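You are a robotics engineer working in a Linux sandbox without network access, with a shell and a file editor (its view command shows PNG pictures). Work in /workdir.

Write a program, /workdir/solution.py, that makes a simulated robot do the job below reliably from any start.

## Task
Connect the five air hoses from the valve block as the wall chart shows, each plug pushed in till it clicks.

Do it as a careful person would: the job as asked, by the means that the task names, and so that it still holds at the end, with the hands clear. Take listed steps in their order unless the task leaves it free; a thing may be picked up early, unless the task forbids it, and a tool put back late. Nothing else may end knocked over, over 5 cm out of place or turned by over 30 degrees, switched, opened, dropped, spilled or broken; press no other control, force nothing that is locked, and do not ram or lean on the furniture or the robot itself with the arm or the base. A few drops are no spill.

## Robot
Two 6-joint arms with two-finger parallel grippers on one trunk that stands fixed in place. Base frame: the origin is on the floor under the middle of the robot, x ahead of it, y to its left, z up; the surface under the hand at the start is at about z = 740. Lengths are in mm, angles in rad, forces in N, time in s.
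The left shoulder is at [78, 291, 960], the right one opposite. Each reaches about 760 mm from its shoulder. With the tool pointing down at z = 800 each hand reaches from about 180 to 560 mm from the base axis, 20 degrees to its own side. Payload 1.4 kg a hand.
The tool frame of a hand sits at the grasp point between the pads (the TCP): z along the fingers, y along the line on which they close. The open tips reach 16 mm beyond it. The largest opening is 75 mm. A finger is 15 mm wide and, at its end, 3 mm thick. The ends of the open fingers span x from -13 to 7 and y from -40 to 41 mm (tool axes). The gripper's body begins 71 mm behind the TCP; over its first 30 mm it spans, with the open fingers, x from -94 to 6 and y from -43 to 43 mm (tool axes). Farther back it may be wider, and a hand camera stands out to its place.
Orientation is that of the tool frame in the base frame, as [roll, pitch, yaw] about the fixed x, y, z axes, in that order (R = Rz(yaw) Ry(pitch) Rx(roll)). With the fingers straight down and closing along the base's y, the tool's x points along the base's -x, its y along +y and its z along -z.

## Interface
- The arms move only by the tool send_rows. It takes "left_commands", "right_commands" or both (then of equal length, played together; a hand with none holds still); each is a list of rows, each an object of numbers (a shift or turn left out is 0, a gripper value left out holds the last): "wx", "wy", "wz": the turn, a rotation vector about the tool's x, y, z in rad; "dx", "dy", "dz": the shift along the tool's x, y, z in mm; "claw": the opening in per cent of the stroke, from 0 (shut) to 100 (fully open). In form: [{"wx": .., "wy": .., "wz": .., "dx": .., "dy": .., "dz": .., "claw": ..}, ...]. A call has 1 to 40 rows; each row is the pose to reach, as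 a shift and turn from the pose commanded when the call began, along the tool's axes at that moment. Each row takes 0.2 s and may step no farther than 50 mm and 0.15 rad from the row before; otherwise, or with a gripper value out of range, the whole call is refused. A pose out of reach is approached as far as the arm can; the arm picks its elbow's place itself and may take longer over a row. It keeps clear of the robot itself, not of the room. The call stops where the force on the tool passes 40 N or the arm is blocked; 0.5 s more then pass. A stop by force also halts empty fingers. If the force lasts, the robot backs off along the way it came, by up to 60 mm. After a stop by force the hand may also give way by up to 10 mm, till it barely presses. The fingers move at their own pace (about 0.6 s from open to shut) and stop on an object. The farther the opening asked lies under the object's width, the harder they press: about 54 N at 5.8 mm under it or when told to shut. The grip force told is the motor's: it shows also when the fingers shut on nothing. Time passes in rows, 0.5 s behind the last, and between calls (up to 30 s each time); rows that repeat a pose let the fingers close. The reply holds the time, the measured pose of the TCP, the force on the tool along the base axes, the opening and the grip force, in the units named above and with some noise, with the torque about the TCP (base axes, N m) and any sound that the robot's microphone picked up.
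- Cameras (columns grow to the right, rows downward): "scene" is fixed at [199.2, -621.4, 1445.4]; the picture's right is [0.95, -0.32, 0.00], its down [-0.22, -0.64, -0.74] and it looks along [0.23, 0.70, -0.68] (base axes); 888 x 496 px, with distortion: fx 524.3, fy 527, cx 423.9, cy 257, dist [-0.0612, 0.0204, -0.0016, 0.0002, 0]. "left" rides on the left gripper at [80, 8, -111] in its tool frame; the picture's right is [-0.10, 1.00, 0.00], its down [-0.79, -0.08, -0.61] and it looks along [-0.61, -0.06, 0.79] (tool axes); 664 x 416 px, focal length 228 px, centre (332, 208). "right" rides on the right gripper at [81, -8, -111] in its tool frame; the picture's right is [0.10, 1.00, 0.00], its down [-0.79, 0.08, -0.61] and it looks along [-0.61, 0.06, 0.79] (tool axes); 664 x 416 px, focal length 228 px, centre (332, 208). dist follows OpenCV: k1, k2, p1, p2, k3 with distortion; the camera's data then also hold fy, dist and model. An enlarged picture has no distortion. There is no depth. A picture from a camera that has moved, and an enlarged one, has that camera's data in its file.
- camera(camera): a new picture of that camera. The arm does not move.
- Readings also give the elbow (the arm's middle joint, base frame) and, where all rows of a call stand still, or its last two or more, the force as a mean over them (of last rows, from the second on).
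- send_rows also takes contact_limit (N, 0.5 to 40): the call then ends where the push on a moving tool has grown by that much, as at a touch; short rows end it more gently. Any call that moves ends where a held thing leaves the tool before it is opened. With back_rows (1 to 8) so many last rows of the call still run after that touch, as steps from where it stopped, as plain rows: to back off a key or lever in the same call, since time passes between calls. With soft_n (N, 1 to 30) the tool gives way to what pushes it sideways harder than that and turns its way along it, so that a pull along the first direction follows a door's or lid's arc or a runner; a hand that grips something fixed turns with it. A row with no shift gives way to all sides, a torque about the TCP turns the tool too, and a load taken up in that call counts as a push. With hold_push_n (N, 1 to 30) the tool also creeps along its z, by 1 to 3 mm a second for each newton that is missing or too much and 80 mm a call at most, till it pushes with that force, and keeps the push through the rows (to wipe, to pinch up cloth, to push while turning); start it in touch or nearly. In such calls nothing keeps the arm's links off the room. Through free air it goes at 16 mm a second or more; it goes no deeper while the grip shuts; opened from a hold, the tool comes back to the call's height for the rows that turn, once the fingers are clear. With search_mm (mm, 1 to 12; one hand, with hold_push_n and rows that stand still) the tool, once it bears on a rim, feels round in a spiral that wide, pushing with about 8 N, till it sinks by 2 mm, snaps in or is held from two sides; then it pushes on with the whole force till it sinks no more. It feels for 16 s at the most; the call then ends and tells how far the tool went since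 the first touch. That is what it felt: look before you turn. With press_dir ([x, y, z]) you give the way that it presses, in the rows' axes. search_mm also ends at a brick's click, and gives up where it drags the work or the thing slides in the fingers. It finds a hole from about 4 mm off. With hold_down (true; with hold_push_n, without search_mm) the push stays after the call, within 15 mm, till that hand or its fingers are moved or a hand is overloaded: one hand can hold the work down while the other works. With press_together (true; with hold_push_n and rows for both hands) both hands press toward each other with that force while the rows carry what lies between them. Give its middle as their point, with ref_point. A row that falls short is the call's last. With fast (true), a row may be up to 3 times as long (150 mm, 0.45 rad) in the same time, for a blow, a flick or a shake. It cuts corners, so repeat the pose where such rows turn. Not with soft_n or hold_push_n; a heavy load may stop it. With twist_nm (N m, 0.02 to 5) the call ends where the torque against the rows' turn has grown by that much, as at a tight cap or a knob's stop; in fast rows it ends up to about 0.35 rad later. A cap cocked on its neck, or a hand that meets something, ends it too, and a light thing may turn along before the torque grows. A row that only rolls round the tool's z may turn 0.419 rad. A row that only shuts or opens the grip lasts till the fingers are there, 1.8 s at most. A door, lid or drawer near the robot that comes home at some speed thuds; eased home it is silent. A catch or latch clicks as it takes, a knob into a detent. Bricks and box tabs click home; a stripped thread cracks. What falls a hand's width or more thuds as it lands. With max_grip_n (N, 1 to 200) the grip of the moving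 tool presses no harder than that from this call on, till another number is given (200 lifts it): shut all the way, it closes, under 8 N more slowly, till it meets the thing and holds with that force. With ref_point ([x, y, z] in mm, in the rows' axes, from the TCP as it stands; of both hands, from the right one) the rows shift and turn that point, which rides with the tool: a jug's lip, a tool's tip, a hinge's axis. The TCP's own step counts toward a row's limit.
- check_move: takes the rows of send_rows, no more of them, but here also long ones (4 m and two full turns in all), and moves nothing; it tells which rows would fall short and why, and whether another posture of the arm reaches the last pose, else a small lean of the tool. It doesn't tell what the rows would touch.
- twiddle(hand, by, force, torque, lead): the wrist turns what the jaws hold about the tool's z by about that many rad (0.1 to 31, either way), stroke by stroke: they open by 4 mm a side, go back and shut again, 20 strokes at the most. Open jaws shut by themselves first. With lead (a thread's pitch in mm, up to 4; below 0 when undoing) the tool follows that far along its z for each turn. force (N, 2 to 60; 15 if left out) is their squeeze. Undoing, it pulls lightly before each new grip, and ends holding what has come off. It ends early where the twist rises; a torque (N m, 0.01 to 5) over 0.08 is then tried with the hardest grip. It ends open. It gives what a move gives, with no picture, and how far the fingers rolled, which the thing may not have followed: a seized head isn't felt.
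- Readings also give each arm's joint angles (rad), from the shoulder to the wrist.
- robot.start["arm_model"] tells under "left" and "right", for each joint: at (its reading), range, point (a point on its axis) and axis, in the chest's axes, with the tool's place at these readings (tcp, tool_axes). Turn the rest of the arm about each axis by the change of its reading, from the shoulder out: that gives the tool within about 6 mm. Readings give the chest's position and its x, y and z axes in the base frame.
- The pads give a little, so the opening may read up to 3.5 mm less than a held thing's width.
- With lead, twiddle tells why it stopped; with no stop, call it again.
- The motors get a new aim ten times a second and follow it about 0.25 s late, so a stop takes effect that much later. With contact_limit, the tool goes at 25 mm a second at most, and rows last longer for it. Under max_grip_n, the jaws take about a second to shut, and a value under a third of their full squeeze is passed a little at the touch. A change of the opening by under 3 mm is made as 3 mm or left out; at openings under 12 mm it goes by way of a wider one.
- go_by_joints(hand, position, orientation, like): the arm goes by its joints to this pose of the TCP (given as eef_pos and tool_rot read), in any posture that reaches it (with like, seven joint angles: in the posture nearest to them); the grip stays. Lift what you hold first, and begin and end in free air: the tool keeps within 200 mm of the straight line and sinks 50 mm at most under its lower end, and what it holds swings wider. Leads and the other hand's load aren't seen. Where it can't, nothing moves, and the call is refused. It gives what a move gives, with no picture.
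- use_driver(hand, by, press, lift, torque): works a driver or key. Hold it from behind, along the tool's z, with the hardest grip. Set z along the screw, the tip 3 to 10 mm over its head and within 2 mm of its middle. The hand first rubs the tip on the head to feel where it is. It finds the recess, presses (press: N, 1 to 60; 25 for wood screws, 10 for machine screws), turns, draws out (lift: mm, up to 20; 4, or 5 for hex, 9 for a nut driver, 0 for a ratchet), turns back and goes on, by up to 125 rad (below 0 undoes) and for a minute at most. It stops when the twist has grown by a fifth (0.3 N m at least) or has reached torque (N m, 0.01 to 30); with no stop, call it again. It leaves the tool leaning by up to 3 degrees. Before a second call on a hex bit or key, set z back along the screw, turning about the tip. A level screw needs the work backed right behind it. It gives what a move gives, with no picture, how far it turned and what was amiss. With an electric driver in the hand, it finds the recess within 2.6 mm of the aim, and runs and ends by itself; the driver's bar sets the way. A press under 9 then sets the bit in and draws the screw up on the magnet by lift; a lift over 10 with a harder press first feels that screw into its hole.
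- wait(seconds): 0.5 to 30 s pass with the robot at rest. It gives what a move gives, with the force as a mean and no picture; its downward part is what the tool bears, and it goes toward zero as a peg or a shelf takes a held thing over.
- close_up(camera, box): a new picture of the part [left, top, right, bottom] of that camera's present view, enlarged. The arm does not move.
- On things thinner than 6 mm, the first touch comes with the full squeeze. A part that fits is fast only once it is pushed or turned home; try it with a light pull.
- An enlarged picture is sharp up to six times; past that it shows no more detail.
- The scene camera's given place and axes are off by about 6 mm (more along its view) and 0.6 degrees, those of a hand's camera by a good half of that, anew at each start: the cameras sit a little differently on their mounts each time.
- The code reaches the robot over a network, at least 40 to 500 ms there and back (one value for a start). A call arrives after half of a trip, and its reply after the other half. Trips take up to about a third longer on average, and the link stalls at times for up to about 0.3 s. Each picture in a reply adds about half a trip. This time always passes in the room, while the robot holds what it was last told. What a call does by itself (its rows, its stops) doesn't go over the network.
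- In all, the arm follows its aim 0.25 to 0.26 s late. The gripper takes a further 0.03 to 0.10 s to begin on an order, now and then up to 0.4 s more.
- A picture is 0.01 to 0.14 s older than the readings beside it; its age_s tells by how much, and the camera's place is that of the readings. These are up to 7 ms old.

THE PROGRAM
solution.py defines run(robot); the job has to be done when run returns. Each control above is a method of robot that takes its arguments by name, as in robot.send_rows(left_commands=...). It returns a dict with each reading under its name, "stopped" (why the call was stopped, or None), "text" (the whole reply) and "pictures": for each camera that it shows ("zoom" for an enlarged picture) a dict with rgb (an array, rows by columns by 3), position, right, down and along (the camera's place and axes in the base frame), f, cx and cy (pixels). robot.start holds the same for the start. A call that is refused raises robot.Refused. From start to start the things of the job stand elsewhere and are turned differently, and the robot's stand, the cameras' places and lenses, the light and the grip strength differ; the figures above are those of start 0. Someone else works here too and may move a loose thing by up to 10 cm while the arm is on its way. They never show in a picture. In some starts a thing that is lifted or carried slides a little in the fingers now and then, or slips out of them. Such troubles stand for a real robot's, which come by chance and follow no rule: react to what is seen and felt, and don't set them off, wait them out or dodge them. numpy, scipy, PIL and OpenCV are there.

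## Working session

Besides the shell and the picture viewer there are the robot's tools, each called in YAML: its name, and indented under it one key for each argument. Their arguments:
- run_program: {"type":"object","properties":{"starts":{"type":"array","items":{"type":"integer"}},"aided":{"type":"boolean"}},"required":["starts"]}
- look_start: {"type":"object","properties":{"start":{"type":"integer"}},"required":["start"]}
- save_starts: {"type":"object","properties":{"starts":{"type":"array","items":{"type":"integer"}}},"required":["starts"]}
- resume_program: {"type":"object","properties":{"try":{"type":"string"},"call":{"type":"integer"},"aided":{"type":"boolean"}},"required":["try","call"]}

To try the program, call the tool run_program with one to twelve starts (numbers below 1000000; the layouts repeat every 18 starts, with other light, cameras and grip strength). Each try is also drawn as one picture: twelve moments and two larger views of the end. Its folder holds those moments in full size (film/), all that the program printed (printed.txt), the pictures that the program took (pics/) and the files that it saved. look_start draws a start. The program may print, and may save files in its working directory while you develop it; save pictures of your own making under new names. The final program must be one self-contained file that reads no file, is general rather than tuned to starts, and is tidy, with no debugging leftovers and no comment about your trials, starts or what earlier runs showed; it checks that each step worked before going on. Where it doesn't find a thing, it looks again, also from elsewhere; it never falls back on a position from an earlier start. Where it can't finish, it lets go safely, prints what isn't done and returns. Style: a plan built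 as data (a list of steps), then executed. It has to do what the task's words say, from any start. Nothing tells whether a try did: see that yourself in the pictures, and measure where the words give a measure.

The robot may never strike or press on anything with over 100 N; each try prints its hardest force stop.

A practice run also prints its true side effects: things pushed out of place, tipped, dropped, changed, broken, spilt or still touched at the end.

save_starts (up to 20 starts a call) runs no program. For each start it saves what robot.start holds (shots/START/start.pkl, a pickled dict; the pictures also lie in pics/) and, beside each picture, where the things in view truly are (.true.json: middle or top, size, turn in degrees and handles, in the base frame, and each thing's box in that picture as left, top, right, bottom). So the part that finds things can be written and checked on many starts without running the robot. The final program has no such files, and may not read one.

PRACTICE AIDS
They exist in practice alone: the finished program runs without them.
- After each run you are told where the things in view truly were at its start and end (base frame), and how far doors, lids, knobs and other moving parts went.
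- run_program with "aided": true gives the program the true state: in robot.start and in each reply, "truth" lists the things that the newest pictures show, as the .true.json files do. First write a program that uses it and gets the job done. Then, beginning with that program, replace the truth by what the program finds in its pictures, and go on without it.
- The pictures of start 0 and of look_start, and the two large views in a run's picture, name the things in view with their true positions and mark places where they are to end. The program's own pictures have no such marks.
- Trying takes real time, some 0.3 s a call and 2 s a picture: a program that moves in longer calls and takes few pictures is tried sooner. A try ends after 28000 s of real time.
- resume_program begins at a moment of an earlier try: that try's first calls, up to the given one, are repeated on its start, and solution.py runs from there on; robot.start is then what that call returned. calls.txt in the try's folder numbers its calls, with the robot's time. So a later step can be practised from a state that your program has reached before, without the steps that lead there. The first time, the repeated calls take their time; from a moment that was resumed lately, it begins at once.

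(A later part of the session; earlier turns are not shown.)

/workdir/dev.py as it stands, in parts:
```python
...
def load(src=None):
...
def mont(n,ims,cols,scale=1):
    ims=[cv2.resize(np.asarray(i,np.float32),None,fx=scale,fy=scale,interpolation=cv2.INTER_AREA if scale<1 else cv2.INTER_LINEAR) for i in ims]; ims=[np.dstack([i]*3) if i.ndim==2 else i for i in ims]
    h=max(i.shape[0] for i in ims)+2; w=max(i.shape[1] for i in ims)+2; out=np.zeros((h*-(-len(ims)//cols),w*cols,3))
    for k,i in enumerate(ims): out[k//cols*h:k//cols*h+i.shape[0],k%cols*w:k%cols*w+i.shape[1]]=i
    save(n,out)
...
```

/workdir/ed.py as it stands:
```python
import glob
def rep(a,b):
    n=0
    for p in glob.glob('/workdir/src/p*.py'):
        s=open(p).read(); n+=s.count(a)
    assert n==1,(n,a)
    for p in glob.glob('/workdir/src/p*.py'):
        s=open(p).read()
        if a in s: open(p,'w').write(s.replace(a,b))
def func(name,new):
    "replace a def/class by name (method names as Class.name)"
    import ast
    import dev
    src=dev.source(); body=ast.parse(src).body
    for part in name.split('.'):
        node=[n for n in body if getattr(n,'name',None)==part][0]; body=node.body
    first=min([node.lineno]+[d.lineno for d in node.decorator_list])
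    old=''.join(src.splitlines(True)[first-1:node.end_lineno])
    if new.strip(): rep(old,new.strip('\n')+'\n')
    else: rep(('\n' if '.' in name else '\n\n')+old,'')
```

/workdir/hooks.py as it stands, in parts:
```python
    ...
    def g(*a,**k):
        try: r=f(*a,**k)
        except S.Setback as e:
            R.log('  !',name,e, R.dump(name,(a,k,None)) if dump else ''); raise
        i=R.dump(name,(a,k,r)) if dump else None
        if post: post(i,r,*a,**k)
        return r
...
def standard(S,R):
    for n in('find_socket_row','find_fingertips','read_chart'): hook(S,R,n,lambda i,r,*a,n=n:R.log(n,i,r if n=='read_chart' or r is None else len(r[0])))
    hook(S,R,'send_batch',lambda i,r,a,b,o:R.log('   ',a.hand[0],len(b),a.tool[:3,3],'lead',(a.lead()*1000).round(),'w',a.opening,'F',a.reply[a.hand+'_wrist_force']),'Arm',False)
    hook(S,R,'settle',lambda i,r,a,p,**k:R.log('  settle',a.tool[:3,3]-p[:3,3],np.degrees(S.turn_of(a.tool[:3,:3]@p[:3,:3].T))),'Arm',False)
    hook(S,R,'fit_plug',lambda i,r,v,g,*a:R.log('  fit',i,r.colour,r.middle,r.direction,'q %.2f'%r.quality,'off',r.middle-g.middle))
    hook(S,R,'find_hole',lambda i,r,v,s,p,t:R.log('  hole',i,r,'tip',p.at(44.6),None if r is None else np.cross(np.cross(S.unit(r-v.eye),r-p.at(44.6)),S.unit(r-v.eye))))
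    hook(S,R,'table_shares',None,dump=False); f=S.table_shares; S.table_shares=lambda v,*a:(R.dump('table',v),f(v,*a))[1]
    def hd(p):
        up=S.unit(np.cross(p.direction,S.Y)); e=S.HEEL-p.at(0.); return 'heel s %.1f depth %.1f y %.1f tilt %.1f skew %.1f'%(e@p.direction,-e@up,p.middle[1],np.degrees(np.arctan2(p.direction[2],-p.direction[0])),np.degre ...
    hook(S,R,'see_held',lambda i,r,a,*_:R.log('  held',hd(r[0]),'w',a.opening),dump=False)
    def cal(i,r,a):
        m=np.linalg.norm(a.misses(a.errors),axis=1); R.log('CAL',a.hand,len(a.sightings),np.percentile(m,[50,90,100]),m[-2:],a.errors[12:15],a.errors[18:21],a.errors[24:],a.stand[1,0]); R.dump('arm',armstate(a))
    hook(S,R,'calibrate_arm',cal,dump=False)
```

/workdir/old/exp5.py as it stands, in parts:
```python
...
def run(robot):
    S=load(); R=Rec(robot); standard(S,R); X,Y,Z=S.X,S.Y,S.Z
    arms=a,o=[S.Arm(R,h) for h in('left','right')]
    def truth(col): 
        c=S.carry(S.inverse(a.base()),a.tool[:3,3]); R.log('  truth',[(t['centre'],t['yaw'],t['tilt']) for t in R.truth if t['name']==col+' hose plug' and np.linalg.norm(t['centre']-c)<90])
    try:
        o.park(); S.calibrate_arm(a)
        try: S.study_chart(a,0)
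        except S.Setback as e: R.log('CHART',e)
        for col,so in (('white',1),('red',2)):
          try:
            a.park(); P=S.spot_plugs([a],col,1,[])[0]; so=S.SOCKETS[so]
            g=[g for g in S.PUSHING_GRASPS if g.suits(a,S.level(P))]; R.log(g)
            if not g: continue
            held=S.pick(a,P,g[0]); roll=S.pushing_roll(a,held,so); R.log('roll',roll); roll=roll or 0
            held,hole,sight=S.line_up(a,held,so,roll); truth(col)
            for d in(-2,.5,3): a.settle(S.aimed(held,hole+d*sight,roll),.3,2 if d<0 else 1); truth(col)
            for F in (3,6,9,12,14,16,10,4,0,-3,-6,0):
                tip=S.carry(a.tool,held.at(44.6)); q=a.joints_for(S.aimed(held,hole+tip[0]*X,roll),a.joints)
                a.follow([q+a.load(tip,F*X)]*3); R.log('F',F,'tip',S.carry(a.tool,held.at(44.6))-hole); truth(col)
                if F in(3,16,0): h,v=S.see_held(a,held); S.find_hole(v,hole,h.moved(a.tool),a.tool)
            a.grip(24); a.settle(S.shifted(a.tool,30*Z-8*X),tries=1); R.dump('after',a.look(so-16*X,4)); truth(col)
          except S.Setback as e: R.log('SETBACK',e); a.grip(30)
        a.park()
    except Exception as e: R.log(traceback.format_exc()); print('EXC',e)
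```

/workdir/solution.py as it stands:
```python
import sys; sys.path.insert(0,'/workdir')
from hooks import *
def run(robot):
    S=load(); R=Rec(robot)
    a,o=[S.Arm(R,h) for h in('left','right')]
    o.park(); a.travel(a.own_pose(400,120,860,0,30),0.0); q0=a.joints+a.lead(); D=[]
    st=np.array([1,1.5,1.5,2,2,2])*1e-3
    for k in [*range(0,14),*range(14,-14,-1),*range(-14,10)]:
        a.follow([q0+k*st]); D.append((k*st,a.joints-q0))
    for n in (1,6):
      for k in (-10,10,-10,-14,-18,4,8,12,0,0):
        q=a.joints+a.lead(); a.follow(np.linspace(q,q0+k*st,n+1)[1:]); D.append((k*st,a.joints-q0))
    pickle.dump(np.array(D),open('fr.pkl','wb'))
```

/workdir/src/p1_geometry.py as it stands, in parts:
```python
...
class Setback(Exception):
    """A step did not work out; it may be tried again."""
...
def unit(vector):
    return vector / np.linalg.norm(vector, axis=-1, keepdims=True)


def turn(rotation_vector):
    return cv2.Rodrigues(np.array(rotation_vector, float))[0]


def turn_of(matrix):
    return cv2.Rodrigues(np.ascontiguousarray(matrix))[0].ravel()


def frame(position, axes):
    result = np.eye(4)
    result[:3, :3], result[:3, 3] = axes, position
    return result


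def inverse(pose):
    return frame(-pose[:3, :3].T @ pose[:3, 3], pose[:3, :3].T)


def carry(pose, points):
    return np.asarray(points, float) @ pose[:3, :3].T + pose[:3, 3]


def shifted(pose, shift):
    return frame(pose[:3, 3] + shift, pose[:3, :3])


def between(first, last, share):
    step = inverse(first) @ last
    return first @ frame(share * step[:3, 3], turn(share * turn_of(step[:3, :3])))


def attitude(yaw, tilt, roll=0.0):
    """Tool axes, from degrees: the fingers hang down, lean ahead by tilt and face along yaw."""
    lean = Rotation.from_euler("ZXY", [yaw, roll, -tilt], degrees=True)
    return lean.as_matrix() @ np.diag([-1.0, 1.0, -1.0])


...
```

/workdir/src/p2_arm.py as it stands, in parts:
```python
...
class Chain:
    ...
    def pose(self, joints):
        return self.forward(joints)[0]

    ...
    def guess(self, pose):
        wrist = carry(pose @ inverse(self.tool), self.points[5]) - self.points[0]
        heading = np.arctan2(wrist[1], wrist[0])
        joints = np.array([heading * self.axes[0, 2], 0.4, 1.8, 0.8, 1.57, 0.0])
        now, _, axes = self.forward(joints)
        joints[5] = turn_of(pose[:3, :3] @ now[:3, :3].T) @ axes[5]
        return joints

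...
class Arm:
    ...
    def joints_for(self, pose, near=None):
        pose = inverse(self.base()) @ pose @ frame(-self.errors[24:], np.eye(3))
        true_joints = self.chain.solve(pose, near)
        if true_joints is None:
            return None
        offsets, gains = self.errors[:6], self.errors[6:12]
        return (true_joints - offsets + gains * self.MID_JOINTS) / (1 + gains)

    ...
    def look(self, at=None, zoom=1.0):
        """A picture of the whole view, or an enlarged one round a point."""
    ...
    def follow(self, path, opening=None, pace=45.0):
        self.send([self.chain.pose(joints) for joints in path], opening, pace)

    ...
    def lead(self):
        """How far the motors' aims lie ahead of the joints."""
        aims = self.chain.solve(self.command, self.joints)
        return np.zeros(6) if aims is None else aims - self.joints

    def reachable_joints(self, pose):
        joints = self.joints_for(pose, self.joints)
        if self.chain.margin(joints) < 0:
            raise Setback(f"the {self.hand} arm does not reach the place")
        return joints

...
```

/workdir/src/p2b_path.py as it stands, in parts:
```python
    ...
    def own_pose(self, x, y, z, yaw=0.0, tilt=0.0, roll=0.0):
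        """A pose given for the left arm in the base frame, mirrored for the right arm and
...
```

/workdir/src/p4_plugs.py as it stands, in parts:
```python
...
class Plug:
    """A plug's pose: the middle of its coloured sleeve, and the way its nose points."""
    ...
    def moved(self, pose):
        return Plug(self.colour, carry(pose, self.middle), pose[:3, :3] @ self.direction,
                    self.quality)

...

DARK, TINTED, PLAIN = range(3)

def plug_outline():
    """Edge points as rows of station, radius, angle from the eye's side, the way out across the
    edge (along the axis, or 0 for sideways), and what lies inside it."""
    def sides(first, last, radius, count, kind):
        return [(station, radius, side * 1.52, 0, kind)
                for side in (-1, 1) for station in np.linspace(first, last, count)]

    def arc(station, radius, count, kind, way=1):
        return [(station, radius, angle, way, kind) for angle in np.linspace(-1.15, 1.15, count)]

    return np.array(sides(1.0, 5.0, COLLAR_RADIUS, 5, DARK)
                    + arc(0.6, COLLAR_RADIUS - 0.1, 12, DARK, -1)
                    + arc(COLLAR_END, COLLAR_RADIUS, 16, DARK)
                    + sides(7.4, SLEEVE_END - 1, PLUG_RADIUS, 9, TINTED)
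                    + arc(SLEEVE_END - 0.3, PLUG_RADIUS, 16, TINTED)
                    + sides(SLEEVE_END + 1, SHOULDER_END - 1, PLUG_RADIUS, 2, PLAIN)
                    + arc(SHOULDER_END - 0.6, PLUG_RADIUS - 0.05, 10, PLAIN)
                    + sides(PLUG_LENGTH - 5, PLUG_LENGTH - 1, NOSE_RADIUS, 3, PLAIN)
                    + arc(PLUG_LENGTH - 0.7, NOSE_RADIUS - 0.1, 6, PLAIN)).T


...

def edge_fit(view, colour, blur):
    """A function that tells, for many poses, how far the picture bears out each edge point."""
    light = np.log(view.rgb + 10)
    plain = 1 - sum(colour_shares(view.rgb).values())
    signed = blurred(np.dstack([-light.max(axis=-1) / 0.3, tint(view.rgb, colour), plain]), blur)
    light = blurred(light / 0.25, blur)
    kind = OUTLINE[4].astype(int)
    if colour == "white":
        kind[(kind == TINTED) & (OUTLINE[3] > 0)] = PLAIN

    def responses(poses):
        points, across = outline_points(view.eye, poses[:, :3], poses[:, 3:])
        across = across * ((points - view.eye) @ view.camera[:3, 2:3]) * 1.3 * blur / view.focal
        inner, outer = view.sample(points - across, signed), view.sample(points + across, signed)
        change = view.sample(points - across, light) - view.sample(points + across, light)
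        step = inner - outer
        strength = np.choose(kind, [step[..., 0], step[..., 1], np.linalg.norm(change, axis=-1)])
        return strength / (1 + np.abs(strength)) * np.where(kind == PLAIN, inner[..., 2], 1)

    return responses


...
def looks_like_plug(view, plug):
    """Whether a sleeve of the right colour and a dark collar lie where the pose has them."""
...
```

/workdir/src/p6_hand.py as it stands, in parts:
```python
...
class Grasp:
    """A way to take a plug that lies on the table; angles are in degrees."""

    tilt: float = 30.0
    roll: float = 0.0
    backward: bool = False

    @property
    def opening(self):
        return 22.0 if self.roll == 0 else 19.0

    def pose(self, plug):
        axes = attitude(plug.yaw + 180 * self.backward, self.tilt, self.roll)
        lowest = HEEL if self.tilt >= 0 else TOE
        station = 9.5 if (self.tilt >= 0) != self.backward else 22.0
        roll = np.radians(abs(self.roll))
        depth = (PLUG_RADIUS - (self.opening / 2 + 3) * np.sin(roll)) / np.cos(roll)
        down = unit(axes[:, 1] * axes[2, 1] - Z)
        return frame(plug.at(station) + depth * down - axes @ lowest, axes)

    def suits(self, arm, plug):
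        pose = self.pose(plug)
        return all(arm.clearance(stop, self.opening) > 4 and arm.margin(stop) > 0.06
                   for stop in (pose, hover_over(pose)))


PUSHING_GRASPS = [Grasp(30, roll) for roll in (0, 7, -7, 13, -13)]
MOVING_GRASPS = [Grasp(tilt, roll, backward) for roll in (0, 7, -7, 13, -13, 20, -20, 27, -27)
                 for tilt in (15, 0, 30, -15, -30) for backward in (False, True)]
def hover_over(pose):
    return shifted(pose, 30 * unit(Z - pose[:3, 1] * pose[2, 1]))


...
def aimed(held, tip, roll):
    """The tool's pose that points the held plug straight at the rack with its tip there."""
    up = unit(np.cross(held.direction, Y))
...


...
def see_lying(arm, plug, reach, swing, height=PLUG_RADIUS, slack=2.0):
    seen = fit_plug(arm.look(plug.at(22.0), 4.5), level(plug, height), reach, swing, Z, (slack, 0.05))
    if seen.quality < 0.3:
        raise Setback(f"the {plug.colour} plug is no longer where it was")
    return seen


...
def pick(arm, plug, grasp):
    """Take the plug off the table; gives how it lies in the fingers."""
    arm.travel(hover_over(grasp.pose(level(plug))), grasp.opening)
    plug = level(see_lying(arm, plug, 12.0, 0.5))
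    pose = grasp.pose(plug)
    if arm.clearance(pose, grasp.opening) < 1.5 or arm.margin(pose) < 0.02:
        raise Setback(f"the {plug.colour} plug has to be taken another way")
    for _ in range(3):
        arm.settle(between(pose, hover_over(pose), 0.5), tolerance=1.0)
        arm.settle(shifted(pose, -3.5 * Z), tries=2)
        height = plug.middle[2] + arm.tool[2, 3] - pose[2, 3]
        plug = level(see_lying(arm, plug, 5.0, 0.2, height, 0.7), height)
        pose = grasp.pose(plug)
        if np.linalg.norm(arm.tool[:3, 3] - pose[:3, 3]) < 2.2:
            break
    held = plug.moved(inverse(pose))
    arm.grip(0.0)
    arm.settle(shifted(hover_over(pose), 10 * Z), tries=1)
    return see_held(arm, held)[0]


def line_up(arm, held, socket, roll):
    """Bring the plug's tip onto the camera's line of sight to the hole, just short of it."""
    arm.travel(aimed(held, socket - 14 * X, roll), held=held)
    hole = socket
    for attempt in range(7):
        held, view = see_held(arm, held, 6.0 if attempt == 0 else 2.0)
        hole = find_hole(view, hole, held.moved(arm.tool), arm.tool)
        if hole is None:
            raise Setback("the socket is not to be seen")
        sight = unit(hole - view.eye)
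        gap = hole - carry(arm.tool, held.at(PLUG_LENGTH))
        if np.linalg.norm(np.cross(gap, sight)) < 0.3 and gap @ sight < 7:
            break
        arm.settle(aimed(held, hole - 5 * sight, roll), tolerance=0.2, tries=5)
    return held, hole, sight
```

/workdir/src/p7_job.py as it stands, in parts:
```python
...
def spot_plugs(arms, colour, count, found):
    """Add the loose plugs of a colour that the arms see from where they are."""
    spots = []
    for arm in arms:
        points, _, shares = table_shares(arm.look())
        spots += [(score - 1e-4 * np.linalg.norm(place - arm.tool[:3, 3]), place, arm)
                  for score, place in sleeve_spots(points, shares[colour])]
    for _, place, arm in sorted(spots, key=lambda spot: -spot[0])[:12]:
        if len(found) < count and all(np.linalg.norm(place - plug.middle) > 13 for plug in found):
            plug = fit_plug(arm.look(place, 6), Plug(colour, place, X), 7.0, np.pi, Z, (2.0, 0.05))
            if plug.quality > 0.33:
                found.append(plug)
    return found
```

View /workdir/v/a.png

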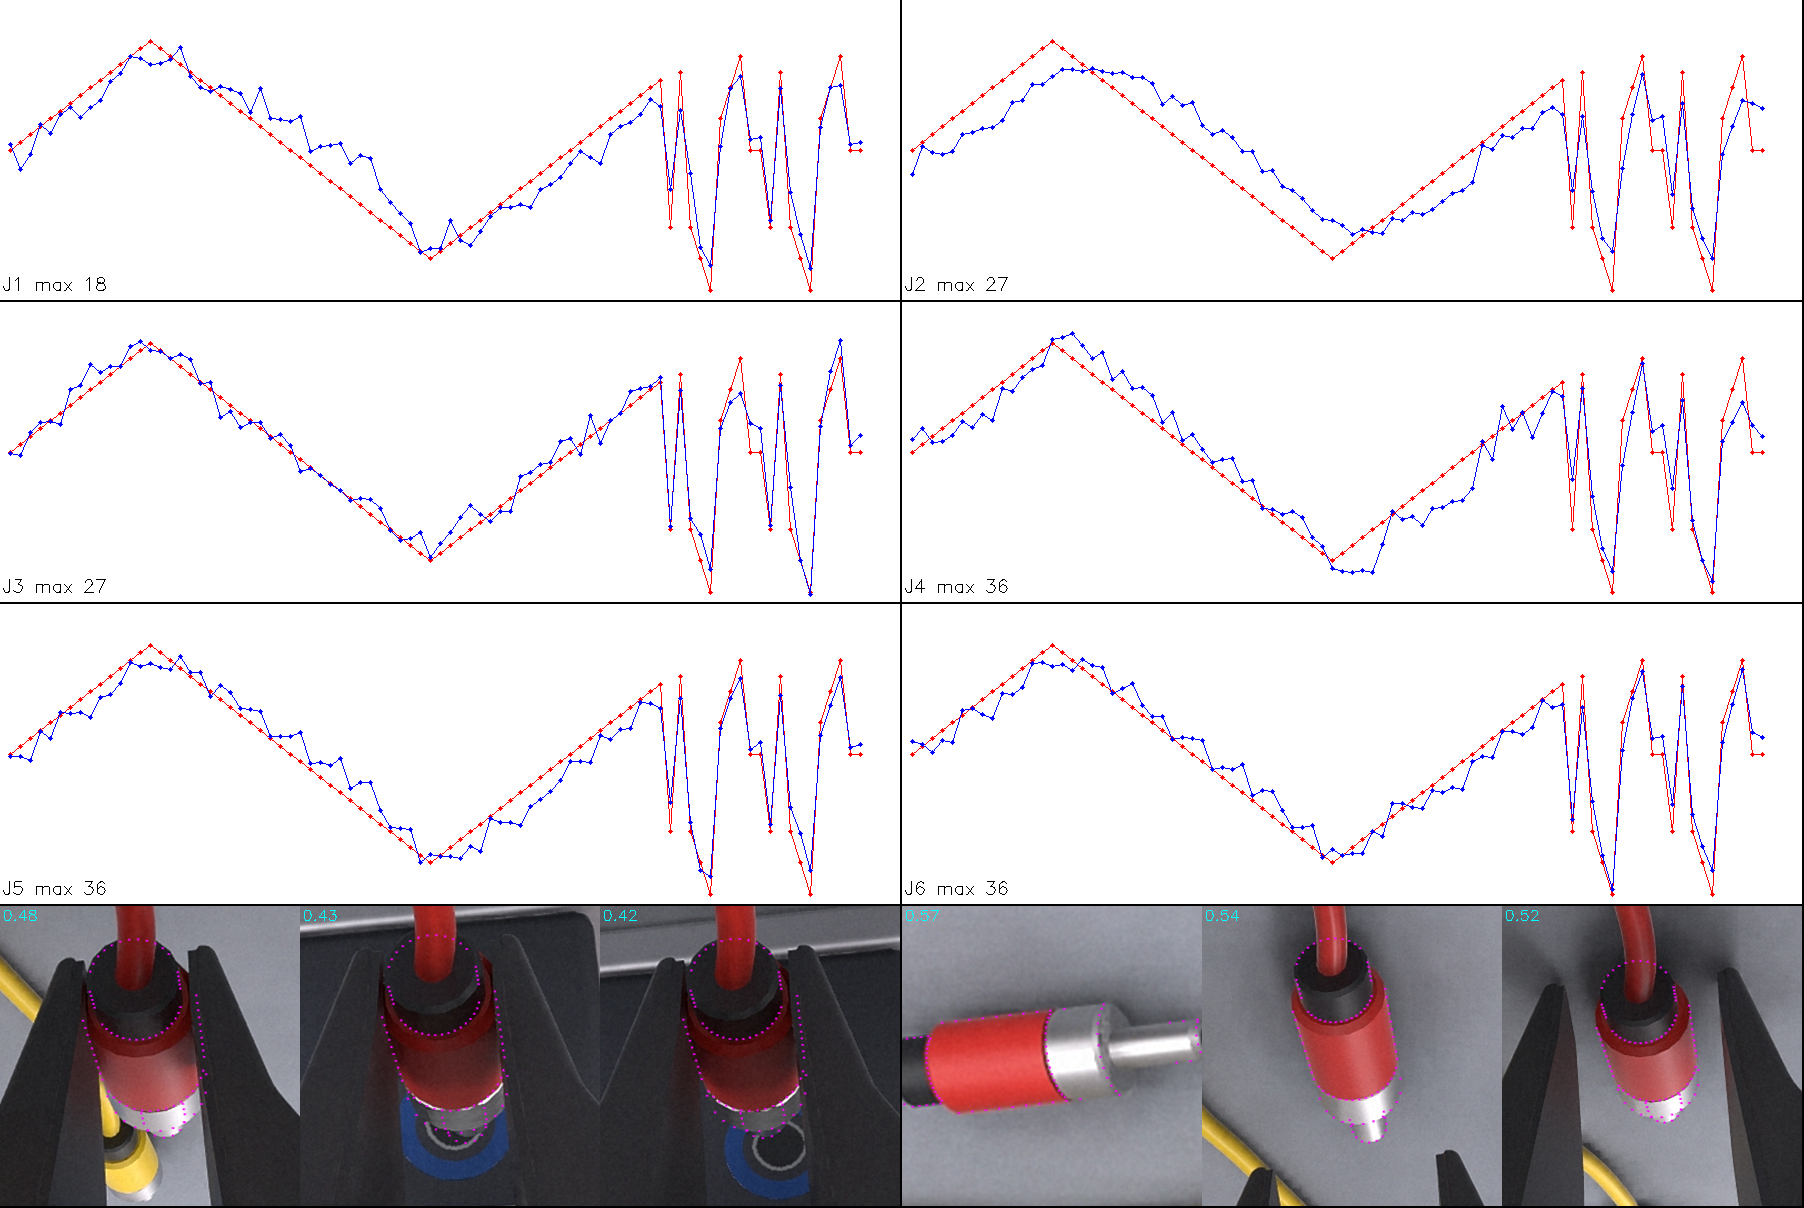

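```bash
cd /workdir && python3 - <<'E'
from dev import *
S=load(); from sol import *
D=pickle.load(open('runs/013_start9/fr.pkl','rb'))
class R: start=pickle.load(open('shots/9/start.pkl','rb'))
a=Arm(R,'left'); q0=a.joints_for(a.own_pose(400,120,860,0,30)); T0=a.chain.pose(q0)
def v(q): T=a.chain.pose(q0+q); return np.r_[T[:3,3]-T0[:3,3],1000*turn_of(T[:3,:3]@T0[:3,:3].T)]
D=np.array([[v(c),v(m)] for c,m in D])
ims=[]
for j in range(6):
    im=np.full((300,900,3),255,np.uint8); sc=140/np.abs(D[:,:,j]).max()
    for k,c in((0,(255,0,0)),(1,(0,0,255))):
        p=np.c_[np.arange(len(D))*10+10,150-D[:,k,j]*sc].astype(np.int32); cv2.polylines(im,[p],0,c)
        for u in p: cv2.circle(im,tuple(map(int,u)),2,c,-1)
    cv2.putText(im,f'{"x y z rx ry rz".split()[j]} max {np.abs(D[:,:,j]).max():.0f}',(2,290),0,.6,(0,0,0)); ims.append(im)
mont('v/a.png',ims,2,.8)
E
```

```text
(no output)
```

View /workdir/v/a.png

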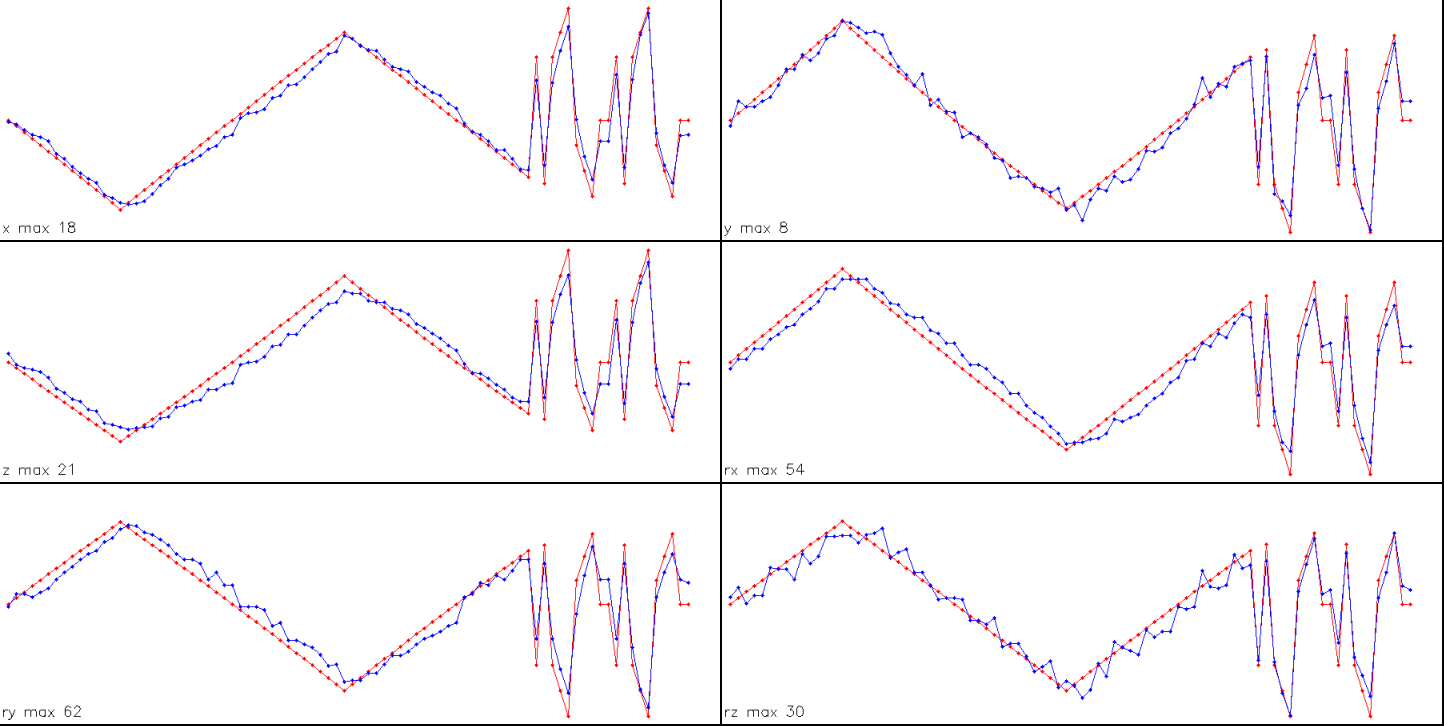

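```bash
cd /workdir && python3 - <<'E'
from ed import *
func('Arm.settle','''
    def glide(self, pose, pace=15.0):
        """Go straight to a pose nearby."""
        self.follow([self.reachable_joints(pose)], pace=pace)

    def settle(self, pose, tolerance=0.7, tries=4, pace=10.0):
        """Go straight to a pose nearby and make up for what the soft joints fall short."""
        joints = self.reachable_joints(pose)
        for attempt in range(tries):
            step = (joints - self.joints) * (1.0 if attempt < 2 else 0.7)
            self.follow([self.joints + np.clip(self.lead(), -0.04, 0.04) + step], pace=pace)
            if np.linalg.norm(self.tool[:3, 3] - pose[:3, 3]) < tolerance:
                break
''')
rep('''def edge_fit(view, colour, blur):''','''def edge_fit(view, colour, blur):''')
rep('''        strength = np.choose(kind, [step[..., 0], step[..., 1], np.linalg.norm(change, axis=-1)])
''','''        strength = np.choose(kind, [step[..., 0], step[..., 1], np.linalg.norm(change, axis=-1),
                                    step[..., 0] - step[..., 1]])
''')
rep("DARK, TINTED, PLAIN = range(3)","DARK, TINTED, PLAIN, SEAM = range(4)")
rep("arc(COLLAR_END, COLLAR_RADIUS, 16, DARK)","arc(COLLAR_END, COLLAR_RADIUS, 16, SEAM)")
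func('fit_plug','''
def fit_plug(view, guess, reach, swing, normal, slack, half_gap=np.inf):
    """The pose of a plug that suits the picture best.

    It lies within about reach (mm) and swing (rad) of the guess, in the plane through the guess
    that has this normal. slack is how far it may stand out of that plane, turn out of it, and lie
    nearer or farther than guessed. Edges over half_gap beside its axis count as hidden.
    """
    random = np.random.default_rng(0)
    along, aside = guess.direction, np.cross(normal, guess.direction)
    count = 1500 if swing < 1 else 4000
    angles = random.uniform(-swing, swing, (count, 1))
    poses = np.hstack([guess.middle + random.normal(0, reach / 2, (count, 2)) @ [along, aside],
                       np.cos(angles) * along + np.sin(angles) * aside])
    pixels_per_mm = view.focal / ((guess.middle - view.eye) @ view.camera[:3, 2])
    sight = unit(guess.middle - view.eye)
    in_view = np.abs(OUTLINE[1] * np.sin(OUTLINE[2])) < half_gap
    for softness in (1.3, 0.7, 0.35, 0.2):
        responses = edge_fit(view, guess.colour, max(softness * pixels_per_mm, 0.9))
        for _ in range(5):
            shifts = poses[:, :3] - guess.middle
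            strays = np.c_[shifts @ normal, poses[:, 3:] @ normal, shifts @ sight] / slack
            scores = responses(poses)[:, in_view].mean(axis=1)
            scores -= 0.012 * np.log1p(strays ** 2).sum(axis=1)
            best = poses[np.argsort(-scores)[:20]]
            first, second, third = best[random.integers(20, size=(3, 200))]
            jitter = random.normal(0, 1, (200, 6)) * np.repeat([1.0, 0.07], 3)
            jitter[:, :3] += random.normal(0, 4, (200, 1)) * sight
            poses = first + random.uniform(0, 0.8, (200, 1)) * (second - third + softness * jitter)
            poses = np.vstack([best, np.hstack([poses[:, :3], unit(poses[:, 3:])])])
    plug = Plug(guess.colour, best[0, :3], best[0, 3:], scores.max())
    if not looks_like_plug(view, plug):
        plug.quality = 0.0
    return plug
''')
rep("Plug(colour, place, X), 7.0, np.pi, Z, (2.0, 0.05))","Plug(colour, place, X), 7.0, np.pi, Z, (2.0, 0.05, 50))")
rep("reach, swing, Z, (slack, 0.05))","reach, swing, Z, (slack, 0.05, 50))")
func('see_held','''
def see_held(arm, held, depth_slack):
    """How the plug lies in the fingers, in tool axes, with the picture that shows it."""
    if arm.opening < 9:
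        raise Setback(f"the {held.colour} plug is not in the fingers")
    tool = arm.tool
    view = arm.look(carry(tool, (-14, 0, 14)), 5)
    seen = fit_plug(view, held.moved(tool), 5.0, 0.25, tool[:3, 1], (2.0, 0.02, depth_slack), 5.5)
    if seen.quality < 0.25:
        raise Setback(f"the {held.colour} plug lies askew in the fingers")
    return seen.moved(inverse(tool)), view
''')
rep('''        arm.settle(between(pose, hover_over(pose), 0.5), tolerance=1.0)
        arm.settle(shifted(pose, -3.5 * Z), tries=2)''','''        arm.settle(between(pose, hover_over(pose), 0.5), tolerance=1.3)
        arm.settle(shifted(pose, -3.0 * Z), tries=2, pace=2.5)''')
rep('''    arm.settle(shifted(hover_over(pose), 10 * Z), tries=1)
    return see_held(arm, held)[0]''','''    arm.glide(shifted(hover_over(pose), 10 * Z))
    return see_held(arm, held, 2.0)[0]''')
rep("see_held(arm, held, 6.0 if attempt == 0 else 2.0)","see_held(arm, held, 0.3)")
rep("< 0.3 and gap @ sight < 7","< 0.45 and gap @ sight < 6")
rep("hole - 5 * sight, roll), tolerance=0.2, tries=5)","hole - 4 * sight, roll), tolerance=0.5, tries=3)")
rep('''    backward: bool = False

    @property
    def opening(self):
        return 22.0 if self.roll == 0 else 19.0
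''','''    skew: float = 0.0
    backward: bool = False

    @property
    def opening(self):
        return (22.0 if self.roll == 0 else 19.0) + abs(self.skew) / 4
''')
rep('''        axes = attitude(plug.yaw + 180 * self.backward, self.tilt, self.roll)''','''        axes = attitude(plug.yaw + self.skew + 180 * self.backward, self.tilt, self.roll)''')
rep('''        return frame(plug.at(station) + depth * down - axes @ lowest, axes)
''','''        return frame(self.squared(plug).at(station) + depth * down - axes @ lowest, axes)

    def squared(self, plug):
        """The plug as the closing fingers turn it."""
        return Plug(plug.colour, plug.middle, turn(np.radians(self.skew) * Z) @ plug.direction)
''')
rep("PUSHING_GRASPS = [Grasp(30, roll) for roll in (0, 7, -7, 13, -13)]","PUSHING_GRASPS = [Grasp(29, roll, skew) for roll in (0, 7, -7, 13, -13)\n                  for skew in (0, 10, -10, 20, -20)]")
rep("Grasp(tilt, roll, backward)","Grasp(tilt, roll, 0, backward)")
rep("held = plug.moved(inverse(pose))","held = grasp.squared(plug).moved(inverse(arm.tool))\n    held.middle[1] = held.direction[1] = 0.0")
E
cp old/exp5.py solution.py; python3 - <<'E'
p='/workdir/solution.py'; s=open(p).read()
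s=s.replace("P=S.spot_plugs([a],col,1,[])[0]","P=max(S.spot_plugs([a],col,2,[]),key=lambda p:p.middle[1])").replace("R.log(g)","R.log(g[:1])").replace("S.see_held(a,held)","S.see_held(a,held,.3)")
s=s.replace("for d in(-2,.5,3): a.settle(S.aimed(held,hole+d*sight,roll),.3,2 if d<0 else 1)","for d in(-1.5,1,3): a.settle(S.aimed(held,hole+d*sight,roll),.3,1,1.5)")
open(p,'w').write(s)
E
```

```text
(no output)
```

run_program:
  starts: [0,9]
  aided: true

```text
start 0: the program ran to its end; ended at 169 s after 116 calls; force stops 0; side effects: air red hose a is still touched; picture: runs/014_start0/film.png
truly, at the start (base frame, mm): yellow air hose middle [296.0, 182.0, 743.0]; yellow hose plug middle [312.0, 407.0, 747.0], turned 175.0 degrees; yellow hose plug middle [276.0, -43.0, 747.0], turned -5.0 degrees; blue air hose middle [396.0, 11.0, 743.0]; blue hose plug middle [392.0, 236.0, 747.0], turned -179.0 degrees; blue hose plug middle [396.0, -215.0, 747.0], turned 0.0 degrees; green air hose middle [184.0, 46.0, 743.0]; green hose plug middle [179.0, 272.0, 747.0], turned -179.0 degrees; green hose plug middle [184.0, -179.0, 747.0], turned 1.0 degrees; red air hose middle [263.0, 63.0, 743.0]; red hose plug middle [270.0, 288.0, 747.0], turned 178.0 degrees; red hose plug middle [251.0, -162.0, 747.0], turned -3.0 degrees; white air hose middle [351.0, -45.0, 743.0]; white hose plug middle [358.0, 180.0, 747.0], turned 178.0 degrees; white hose plug middle [340.0, -271.0, 747.0], turned -2.0 degrees
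truly, at the end (base frame, mm): yellow air hose middle [296.0, 182.0, 743.0]; yellow hose plug middle [312.0, 407.0, 747.0], turned 175.0 degrees; yellow hose plug middle [276.0, -43.0, 747.0], turned -5.0 degrees; blue air hose middle [397.0, 11.0, 743.0]; blue hose plug middle [393.0, 236.0, 747.0], turned -178.0 degrees; blue hose plug middle [396.0, -215.0, 747.0], turned 0.0 degrees; green air hose middle [184.0, 46.0, 743.0]; green hose plug middle [179.0, 272.0, 747.0], turned -179.0 degrees; green hose plug middle [184.0, -179.0, 747.0], turned 1.0 degrees; red air hose middle [265.0, 23.0, 751.0]; red hose plug middle [423.0, 121.0, 781.0], turned 92.0 degrees; red hose plug middle [259.0, -167.0, 747.0], turned 22.0 degrees; white air hose middle [345.0, 44.0, 745.0]; white hose plug middle [420.0, 247.0, 748.0], turned -7.0 degrees; white hose plug middle [336.0, -177.0, 747.0], turned -178.0 degrees; copper nozzle middle [325.0, -640.0, 875.0], turned -90.0 degrees
EXC standard.<locals>.<lambda>() takes 4 positional arguments but 7 were given

start 9: the program ran to its end; ended at 124 s after 98 calls; force stops 0; side effects: air white hose a is still touched; picture: runs/014_start9/film.png
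truly, at the start (base frame, mm): yellow air hose middle [385.0, 190.0, 743.0]; yellow hose plug middle [362.0, 414.0, 747.0], turned -175.0 degrees; yellow hose plug middle [404.0, -35.0, 747.0], turned 5.0 degrees; blue air hose middle [495.0, -14.0, 743.0]; blue hose plug middle [474.0, 210.0, 747.0], turned 160.0 degrees; blue hose plug middle [511.0, -238.0, 747.0], turned 2.0 degrees; green air hose middle [385.0, -3.0, 744.0]; green hose plug middle [327.0, 214.0, 747.0], turned -169.0 degrees; green hose plug middle [436.0, -222.0, 747.0], turned 16.0 degrees; red air hose middle [346.0, 63.0, 743.0]; red hose plug middle [352.0, 287.0, 747.0], turned -179.0 degrees; red hose plug middle [332.0, -162.0, 747.0], turned -3.0 degrees; white air hose middle [441.0, 181.0, 746.0]; white hose plug middle [480.0, 374.0, 747.0], turned -177.0 degrees; white hose plug middle [275.0, 116.0, 747.0], turned -105.0 degrees
truly, at the end (base frame, mm): yellow air hose middle [385.0, 190.0, 743.0]; yellow hose plug middle [362.0, 414.0, 747.0], turned -175.0 degrees; yellow hose plug middle [404.0, -35.0, 747.0], turned 5.0 degrees; blue air hose middle [496.0, -14.0, 743.0]; blue hose plug middle [476.0, 210.0, 747.0], turned 9.0 degrees; blue hose plug middle [512.0, -238.0, 747.0], turned -178.0 degrees; green air hose middle [386.0, -3.0, 743.0]; green hose plug middle [329.0, 215.0, 747.0], turned 18.0 degrees; green hose plug middle [437.0, -222.0, 747.0], turned -164.0 degrees; red air hose middle [346.0, 63.0, 743.0]; red hose plug middle [352.0, 288.0, 747.0], turned -179.0 degrees; red hose plug middle [332.0, -162.0, 747.0], turned -3.0 degrees; white air hose middle [441.0, 161.0, 759.0]; white hose plug middle [523.0, 271.0, 781.0], turned 90.0 degrees;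 white hose plug middle [272.0, 110.0, 747.0], turned -104.0 degrees; lens barrel middle [425.0, -590.0, 827.0], turned -90.0 degrees
EXC standard.<locals>.<lambda>() takes 4 positional arguments but 7 were given
```

```bash
cd /workdir && for s in 0; do sed -n '/read_chart/,$p' runs/014_start$s/log.txt | cut -c1-170 | grep -v '^  \| lead \|settle' | head -90; done
```

```text
[46 64] read_chart 5 [('yellow', 2, 7), ('blue', 3, 0), ('green', 4, 9), ('red', 5, 1), ('white', 6, 8)]
[49 71]   fit 7 white [-90.65 119.71   7.02] [ 0.05  1.   -0.03] q 0.55 off [-1.15  4.21  0.37]
[50 71]   fit 8 white [-55.02 191.04   6.45] [ 0.7  -0.71 -0.01] q 0.19 off [ 1.48  3.54 -0.2 ]
[51 71]   fit 9 white [-304.11  401.08    6.22] [-0.11 -0.99 -0.  ] q 0.00 off [-3.11 -3.92 -0.43]
[52 71]   fit 10 white [-267.67  228.31    6.74] [0.43 0.9  0.  ] q 0.27 off [0.33 6.31 0.09]
[53 71]   fit 11 white [-180.81  239.04    6.65] [-0.81 -0.58  0.  ] q 0.00 off [-4.31 -0.96  0.  ]
[54 71]   fit 12 white [-131.69  360.79    6.57] [ 0.76 -0.64 -0.01] q 0.00 off [ 2.81 -0.71 -0.08]
[55 71]   fit 13 white [-279.59  176.32    6.92] [ 0.99  0.11 -0.04] q 0.00 off [7.91 2.32 0.27]
[56 71]   fit 14 white [ -67.63 -185.65    7.29] [-0.74  0.67  0.01] q 0.00 off [2.37 4.85 0.64]
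[57 71]   fit 15 white [-286.76  238.51    7.04] [ 0.8  -0.6   0.01] q 0.00 off [2.24 3.01 0.39]
[58 71]   fit 16 white [-96.89 -20.05   6.72] [-0.09 -1.    0.  ] q 0.00 off [-7.39 -9.55  0.07]
[59 71]   fit 17 white [-109.32  -65.73    6.54] [-0.06 -1.   -0.01] q 0.00 off [-7.82 -8.73 -0.11]
[60 71]   fit 18 white [-103.19 -155.59    6.69] [ 0.31 -0.87 -0.39] q 0.00 off [-4.69  7.91  0.04]
[60 71] [Grasp(tilt=29, roll=0, skew=-10, backward=False)]
[62 92]   fit 19 white [-89.   119.96   7.58] [ 0.05  1.   -0.01] q 0.58 off [1.65 0.25 0.93]
[66 97]   fit 20 white [-87.99 119.91   7.08] [ 0.05  1.   -0.01] q 0.54 off [ 1.01 -0.05  0.05]
[69 101]   fit 21 white [-89.64 119.91  43.39] [ 0.18  0.96 -0.22] q 0.52 off [-0.91 -1.5  -1.25]
[69 101]   held heel s 12.3 depth 6.1 y 0.6 tilt 42.1 skew 1.7 w 12.0
[69 101] roll 0
[71 107]   fit 22 white [-44.49 170.95  43.07] [1.   0.01 0.02] q 0.50 off [ 0.03 -0.12  0.19]
[71 107]   held heel s 12.1 depth 6.3 y 0.4 tilt 40.9 skew 2.0 w 12.0
[71 107]   hole 23 None tip [-14.9  171.11  43.61] None
[71 107] SETBACK the socket is not to be seen
[75 114]   fit 25 red [-177.44  228.54    6.91] [ 0.06  0.99 -0.09] q 0.52 off [0.56 2.04 0.26]
[75 114] [Grasp(tilt=29, roll=0, skew=0, backward=False)]
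[77 122]   fit 26 red [-175.06  227.71    7.26] [ 0.06  1.   -0.  ] q 0.55 off [ 2.38 -0.83  0.61]
[83 130]   fit 27 red [-174.15  228.43    6.37] [ 0.05  1.   -0.01] q 0.51 off [ 0.92  0.72 -0.04]
[86 134]   fit 28 red [-174.48  229.52   44.94] [ 0.05  1.   -0.02] q 0.54 off [-0.09 -0.7   0.46]
[86 134]   held heel s 9.7 depth 7.2 y 0.1 tilt 30.1 skew 0.3 w 12.0
[86 134] roll 0
[88 138]   fit 29 red [-42.29  74.25  47.51] [ 1.   -0.    0.01] q 0.51 off [ 0.04 -0.17  0.02]
[88 138]   held heel s 9.6 depth 7.2 y -0.1 tilt 29.6 skew -0.2 w 12.0
[88 138]   hole 30 [ 0.   71.27 42.11] tip [-12.7   74.21  47.88] [-0.33 -2.38 -0.56]
[92 143]   fit 31 red [-32.73  70.29  43.05] [ 1.    0.01 -0.01] q 0.52 off [ 0.02  0.14 -0.04]
[92 143]   held heel s 9.7 depth 7.2 y 0.0 tilt 30.4 skew 0.5 w 12.0
[92 143]   hole 32 [ 0.   73.17 42.57] tip [-3.14 70.54 42.72] [0.41 2.66 0.95]
[96 147]   fit 33 red [-33.24  73.86  43.34] [1.   0.   0.01] q 0.52 off [ 0.01 -0.01  0.02]
[96 147]   held heel s 9.6 depth 7.2 y 0.0 tilt 29.7 skew 0.6 w 12.0
[96 147]   hole 34 [ 0.   72.32 42.53] tip [-3.64 73.95 43.59] [ 0.08 -1.48  0.36]
[100 151]   fit 35 red [-32.59  71.2   45.5 ] [ 1. -0.  0.] q 0.52 off [ 0.02 -0.01  0.02]
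[100 151]   held heel s 9.6 depth 7.2 y 0.0 tilt 29.9 skew 0.6 w 12.0
[100 151]   hole 36 [ 0.   71.52 42.24] tip [-2.99 71.11 45.51] [-0.7   0.55 -1.73]
[104 155]   fit 37 red [-31.68  70.89  44.24] [ 1.   -0.   -0.01] q 0.53 off [-0.01 -0.06 -0.01]
[104 155]   held heel s 9.7 depth 7.2 y -0.0 tilt 30.6 skew 0.3 w 12.0
[104 155]   hole 38 [ 0.   71.91 42.58] tip [-2.08 70.81 43.97] [-0.16  1.16 -0.47]
[108 159]   fit 39 red [-32.96  70.66  45.35] [ 1.   -0.    0.01] q 0.52 off [-0.    0.03  0.03]
[108 159]   held heel s 9.6 depth 7.2 y -0.0 tilt 30.2 skew 0.2 w 12.0
[108 159]   hole 40 [ 0.   71.01 42.8 ] tip [-3.36 70.56 45.77] [-0.55  0.57 -1.43]
[112 164]   fit 41 red [-32.82  69.68  44.75] [ 1.    0.01 -0.  ] q 0.52 off [-0.03 -0.01 -0.03]
[112 164]   held heel s 9.7 depth 7.2 y -0.0 tilt 30.3 skew 0.4 w 12.0
[112 164]   hole 42 [ 0.   71.31 42.  ] tip [-3.22 69.84 44.75] [-0.47  1.55 -1.24]
[115 168]   truth [([421.0, 123.0, 781.0], 91.0, 90)]
[116 169] Traceback (most recent call last):
TypeError: standard.<locals>.<lambda>() takes 4 positional arguments but 7 were given
```

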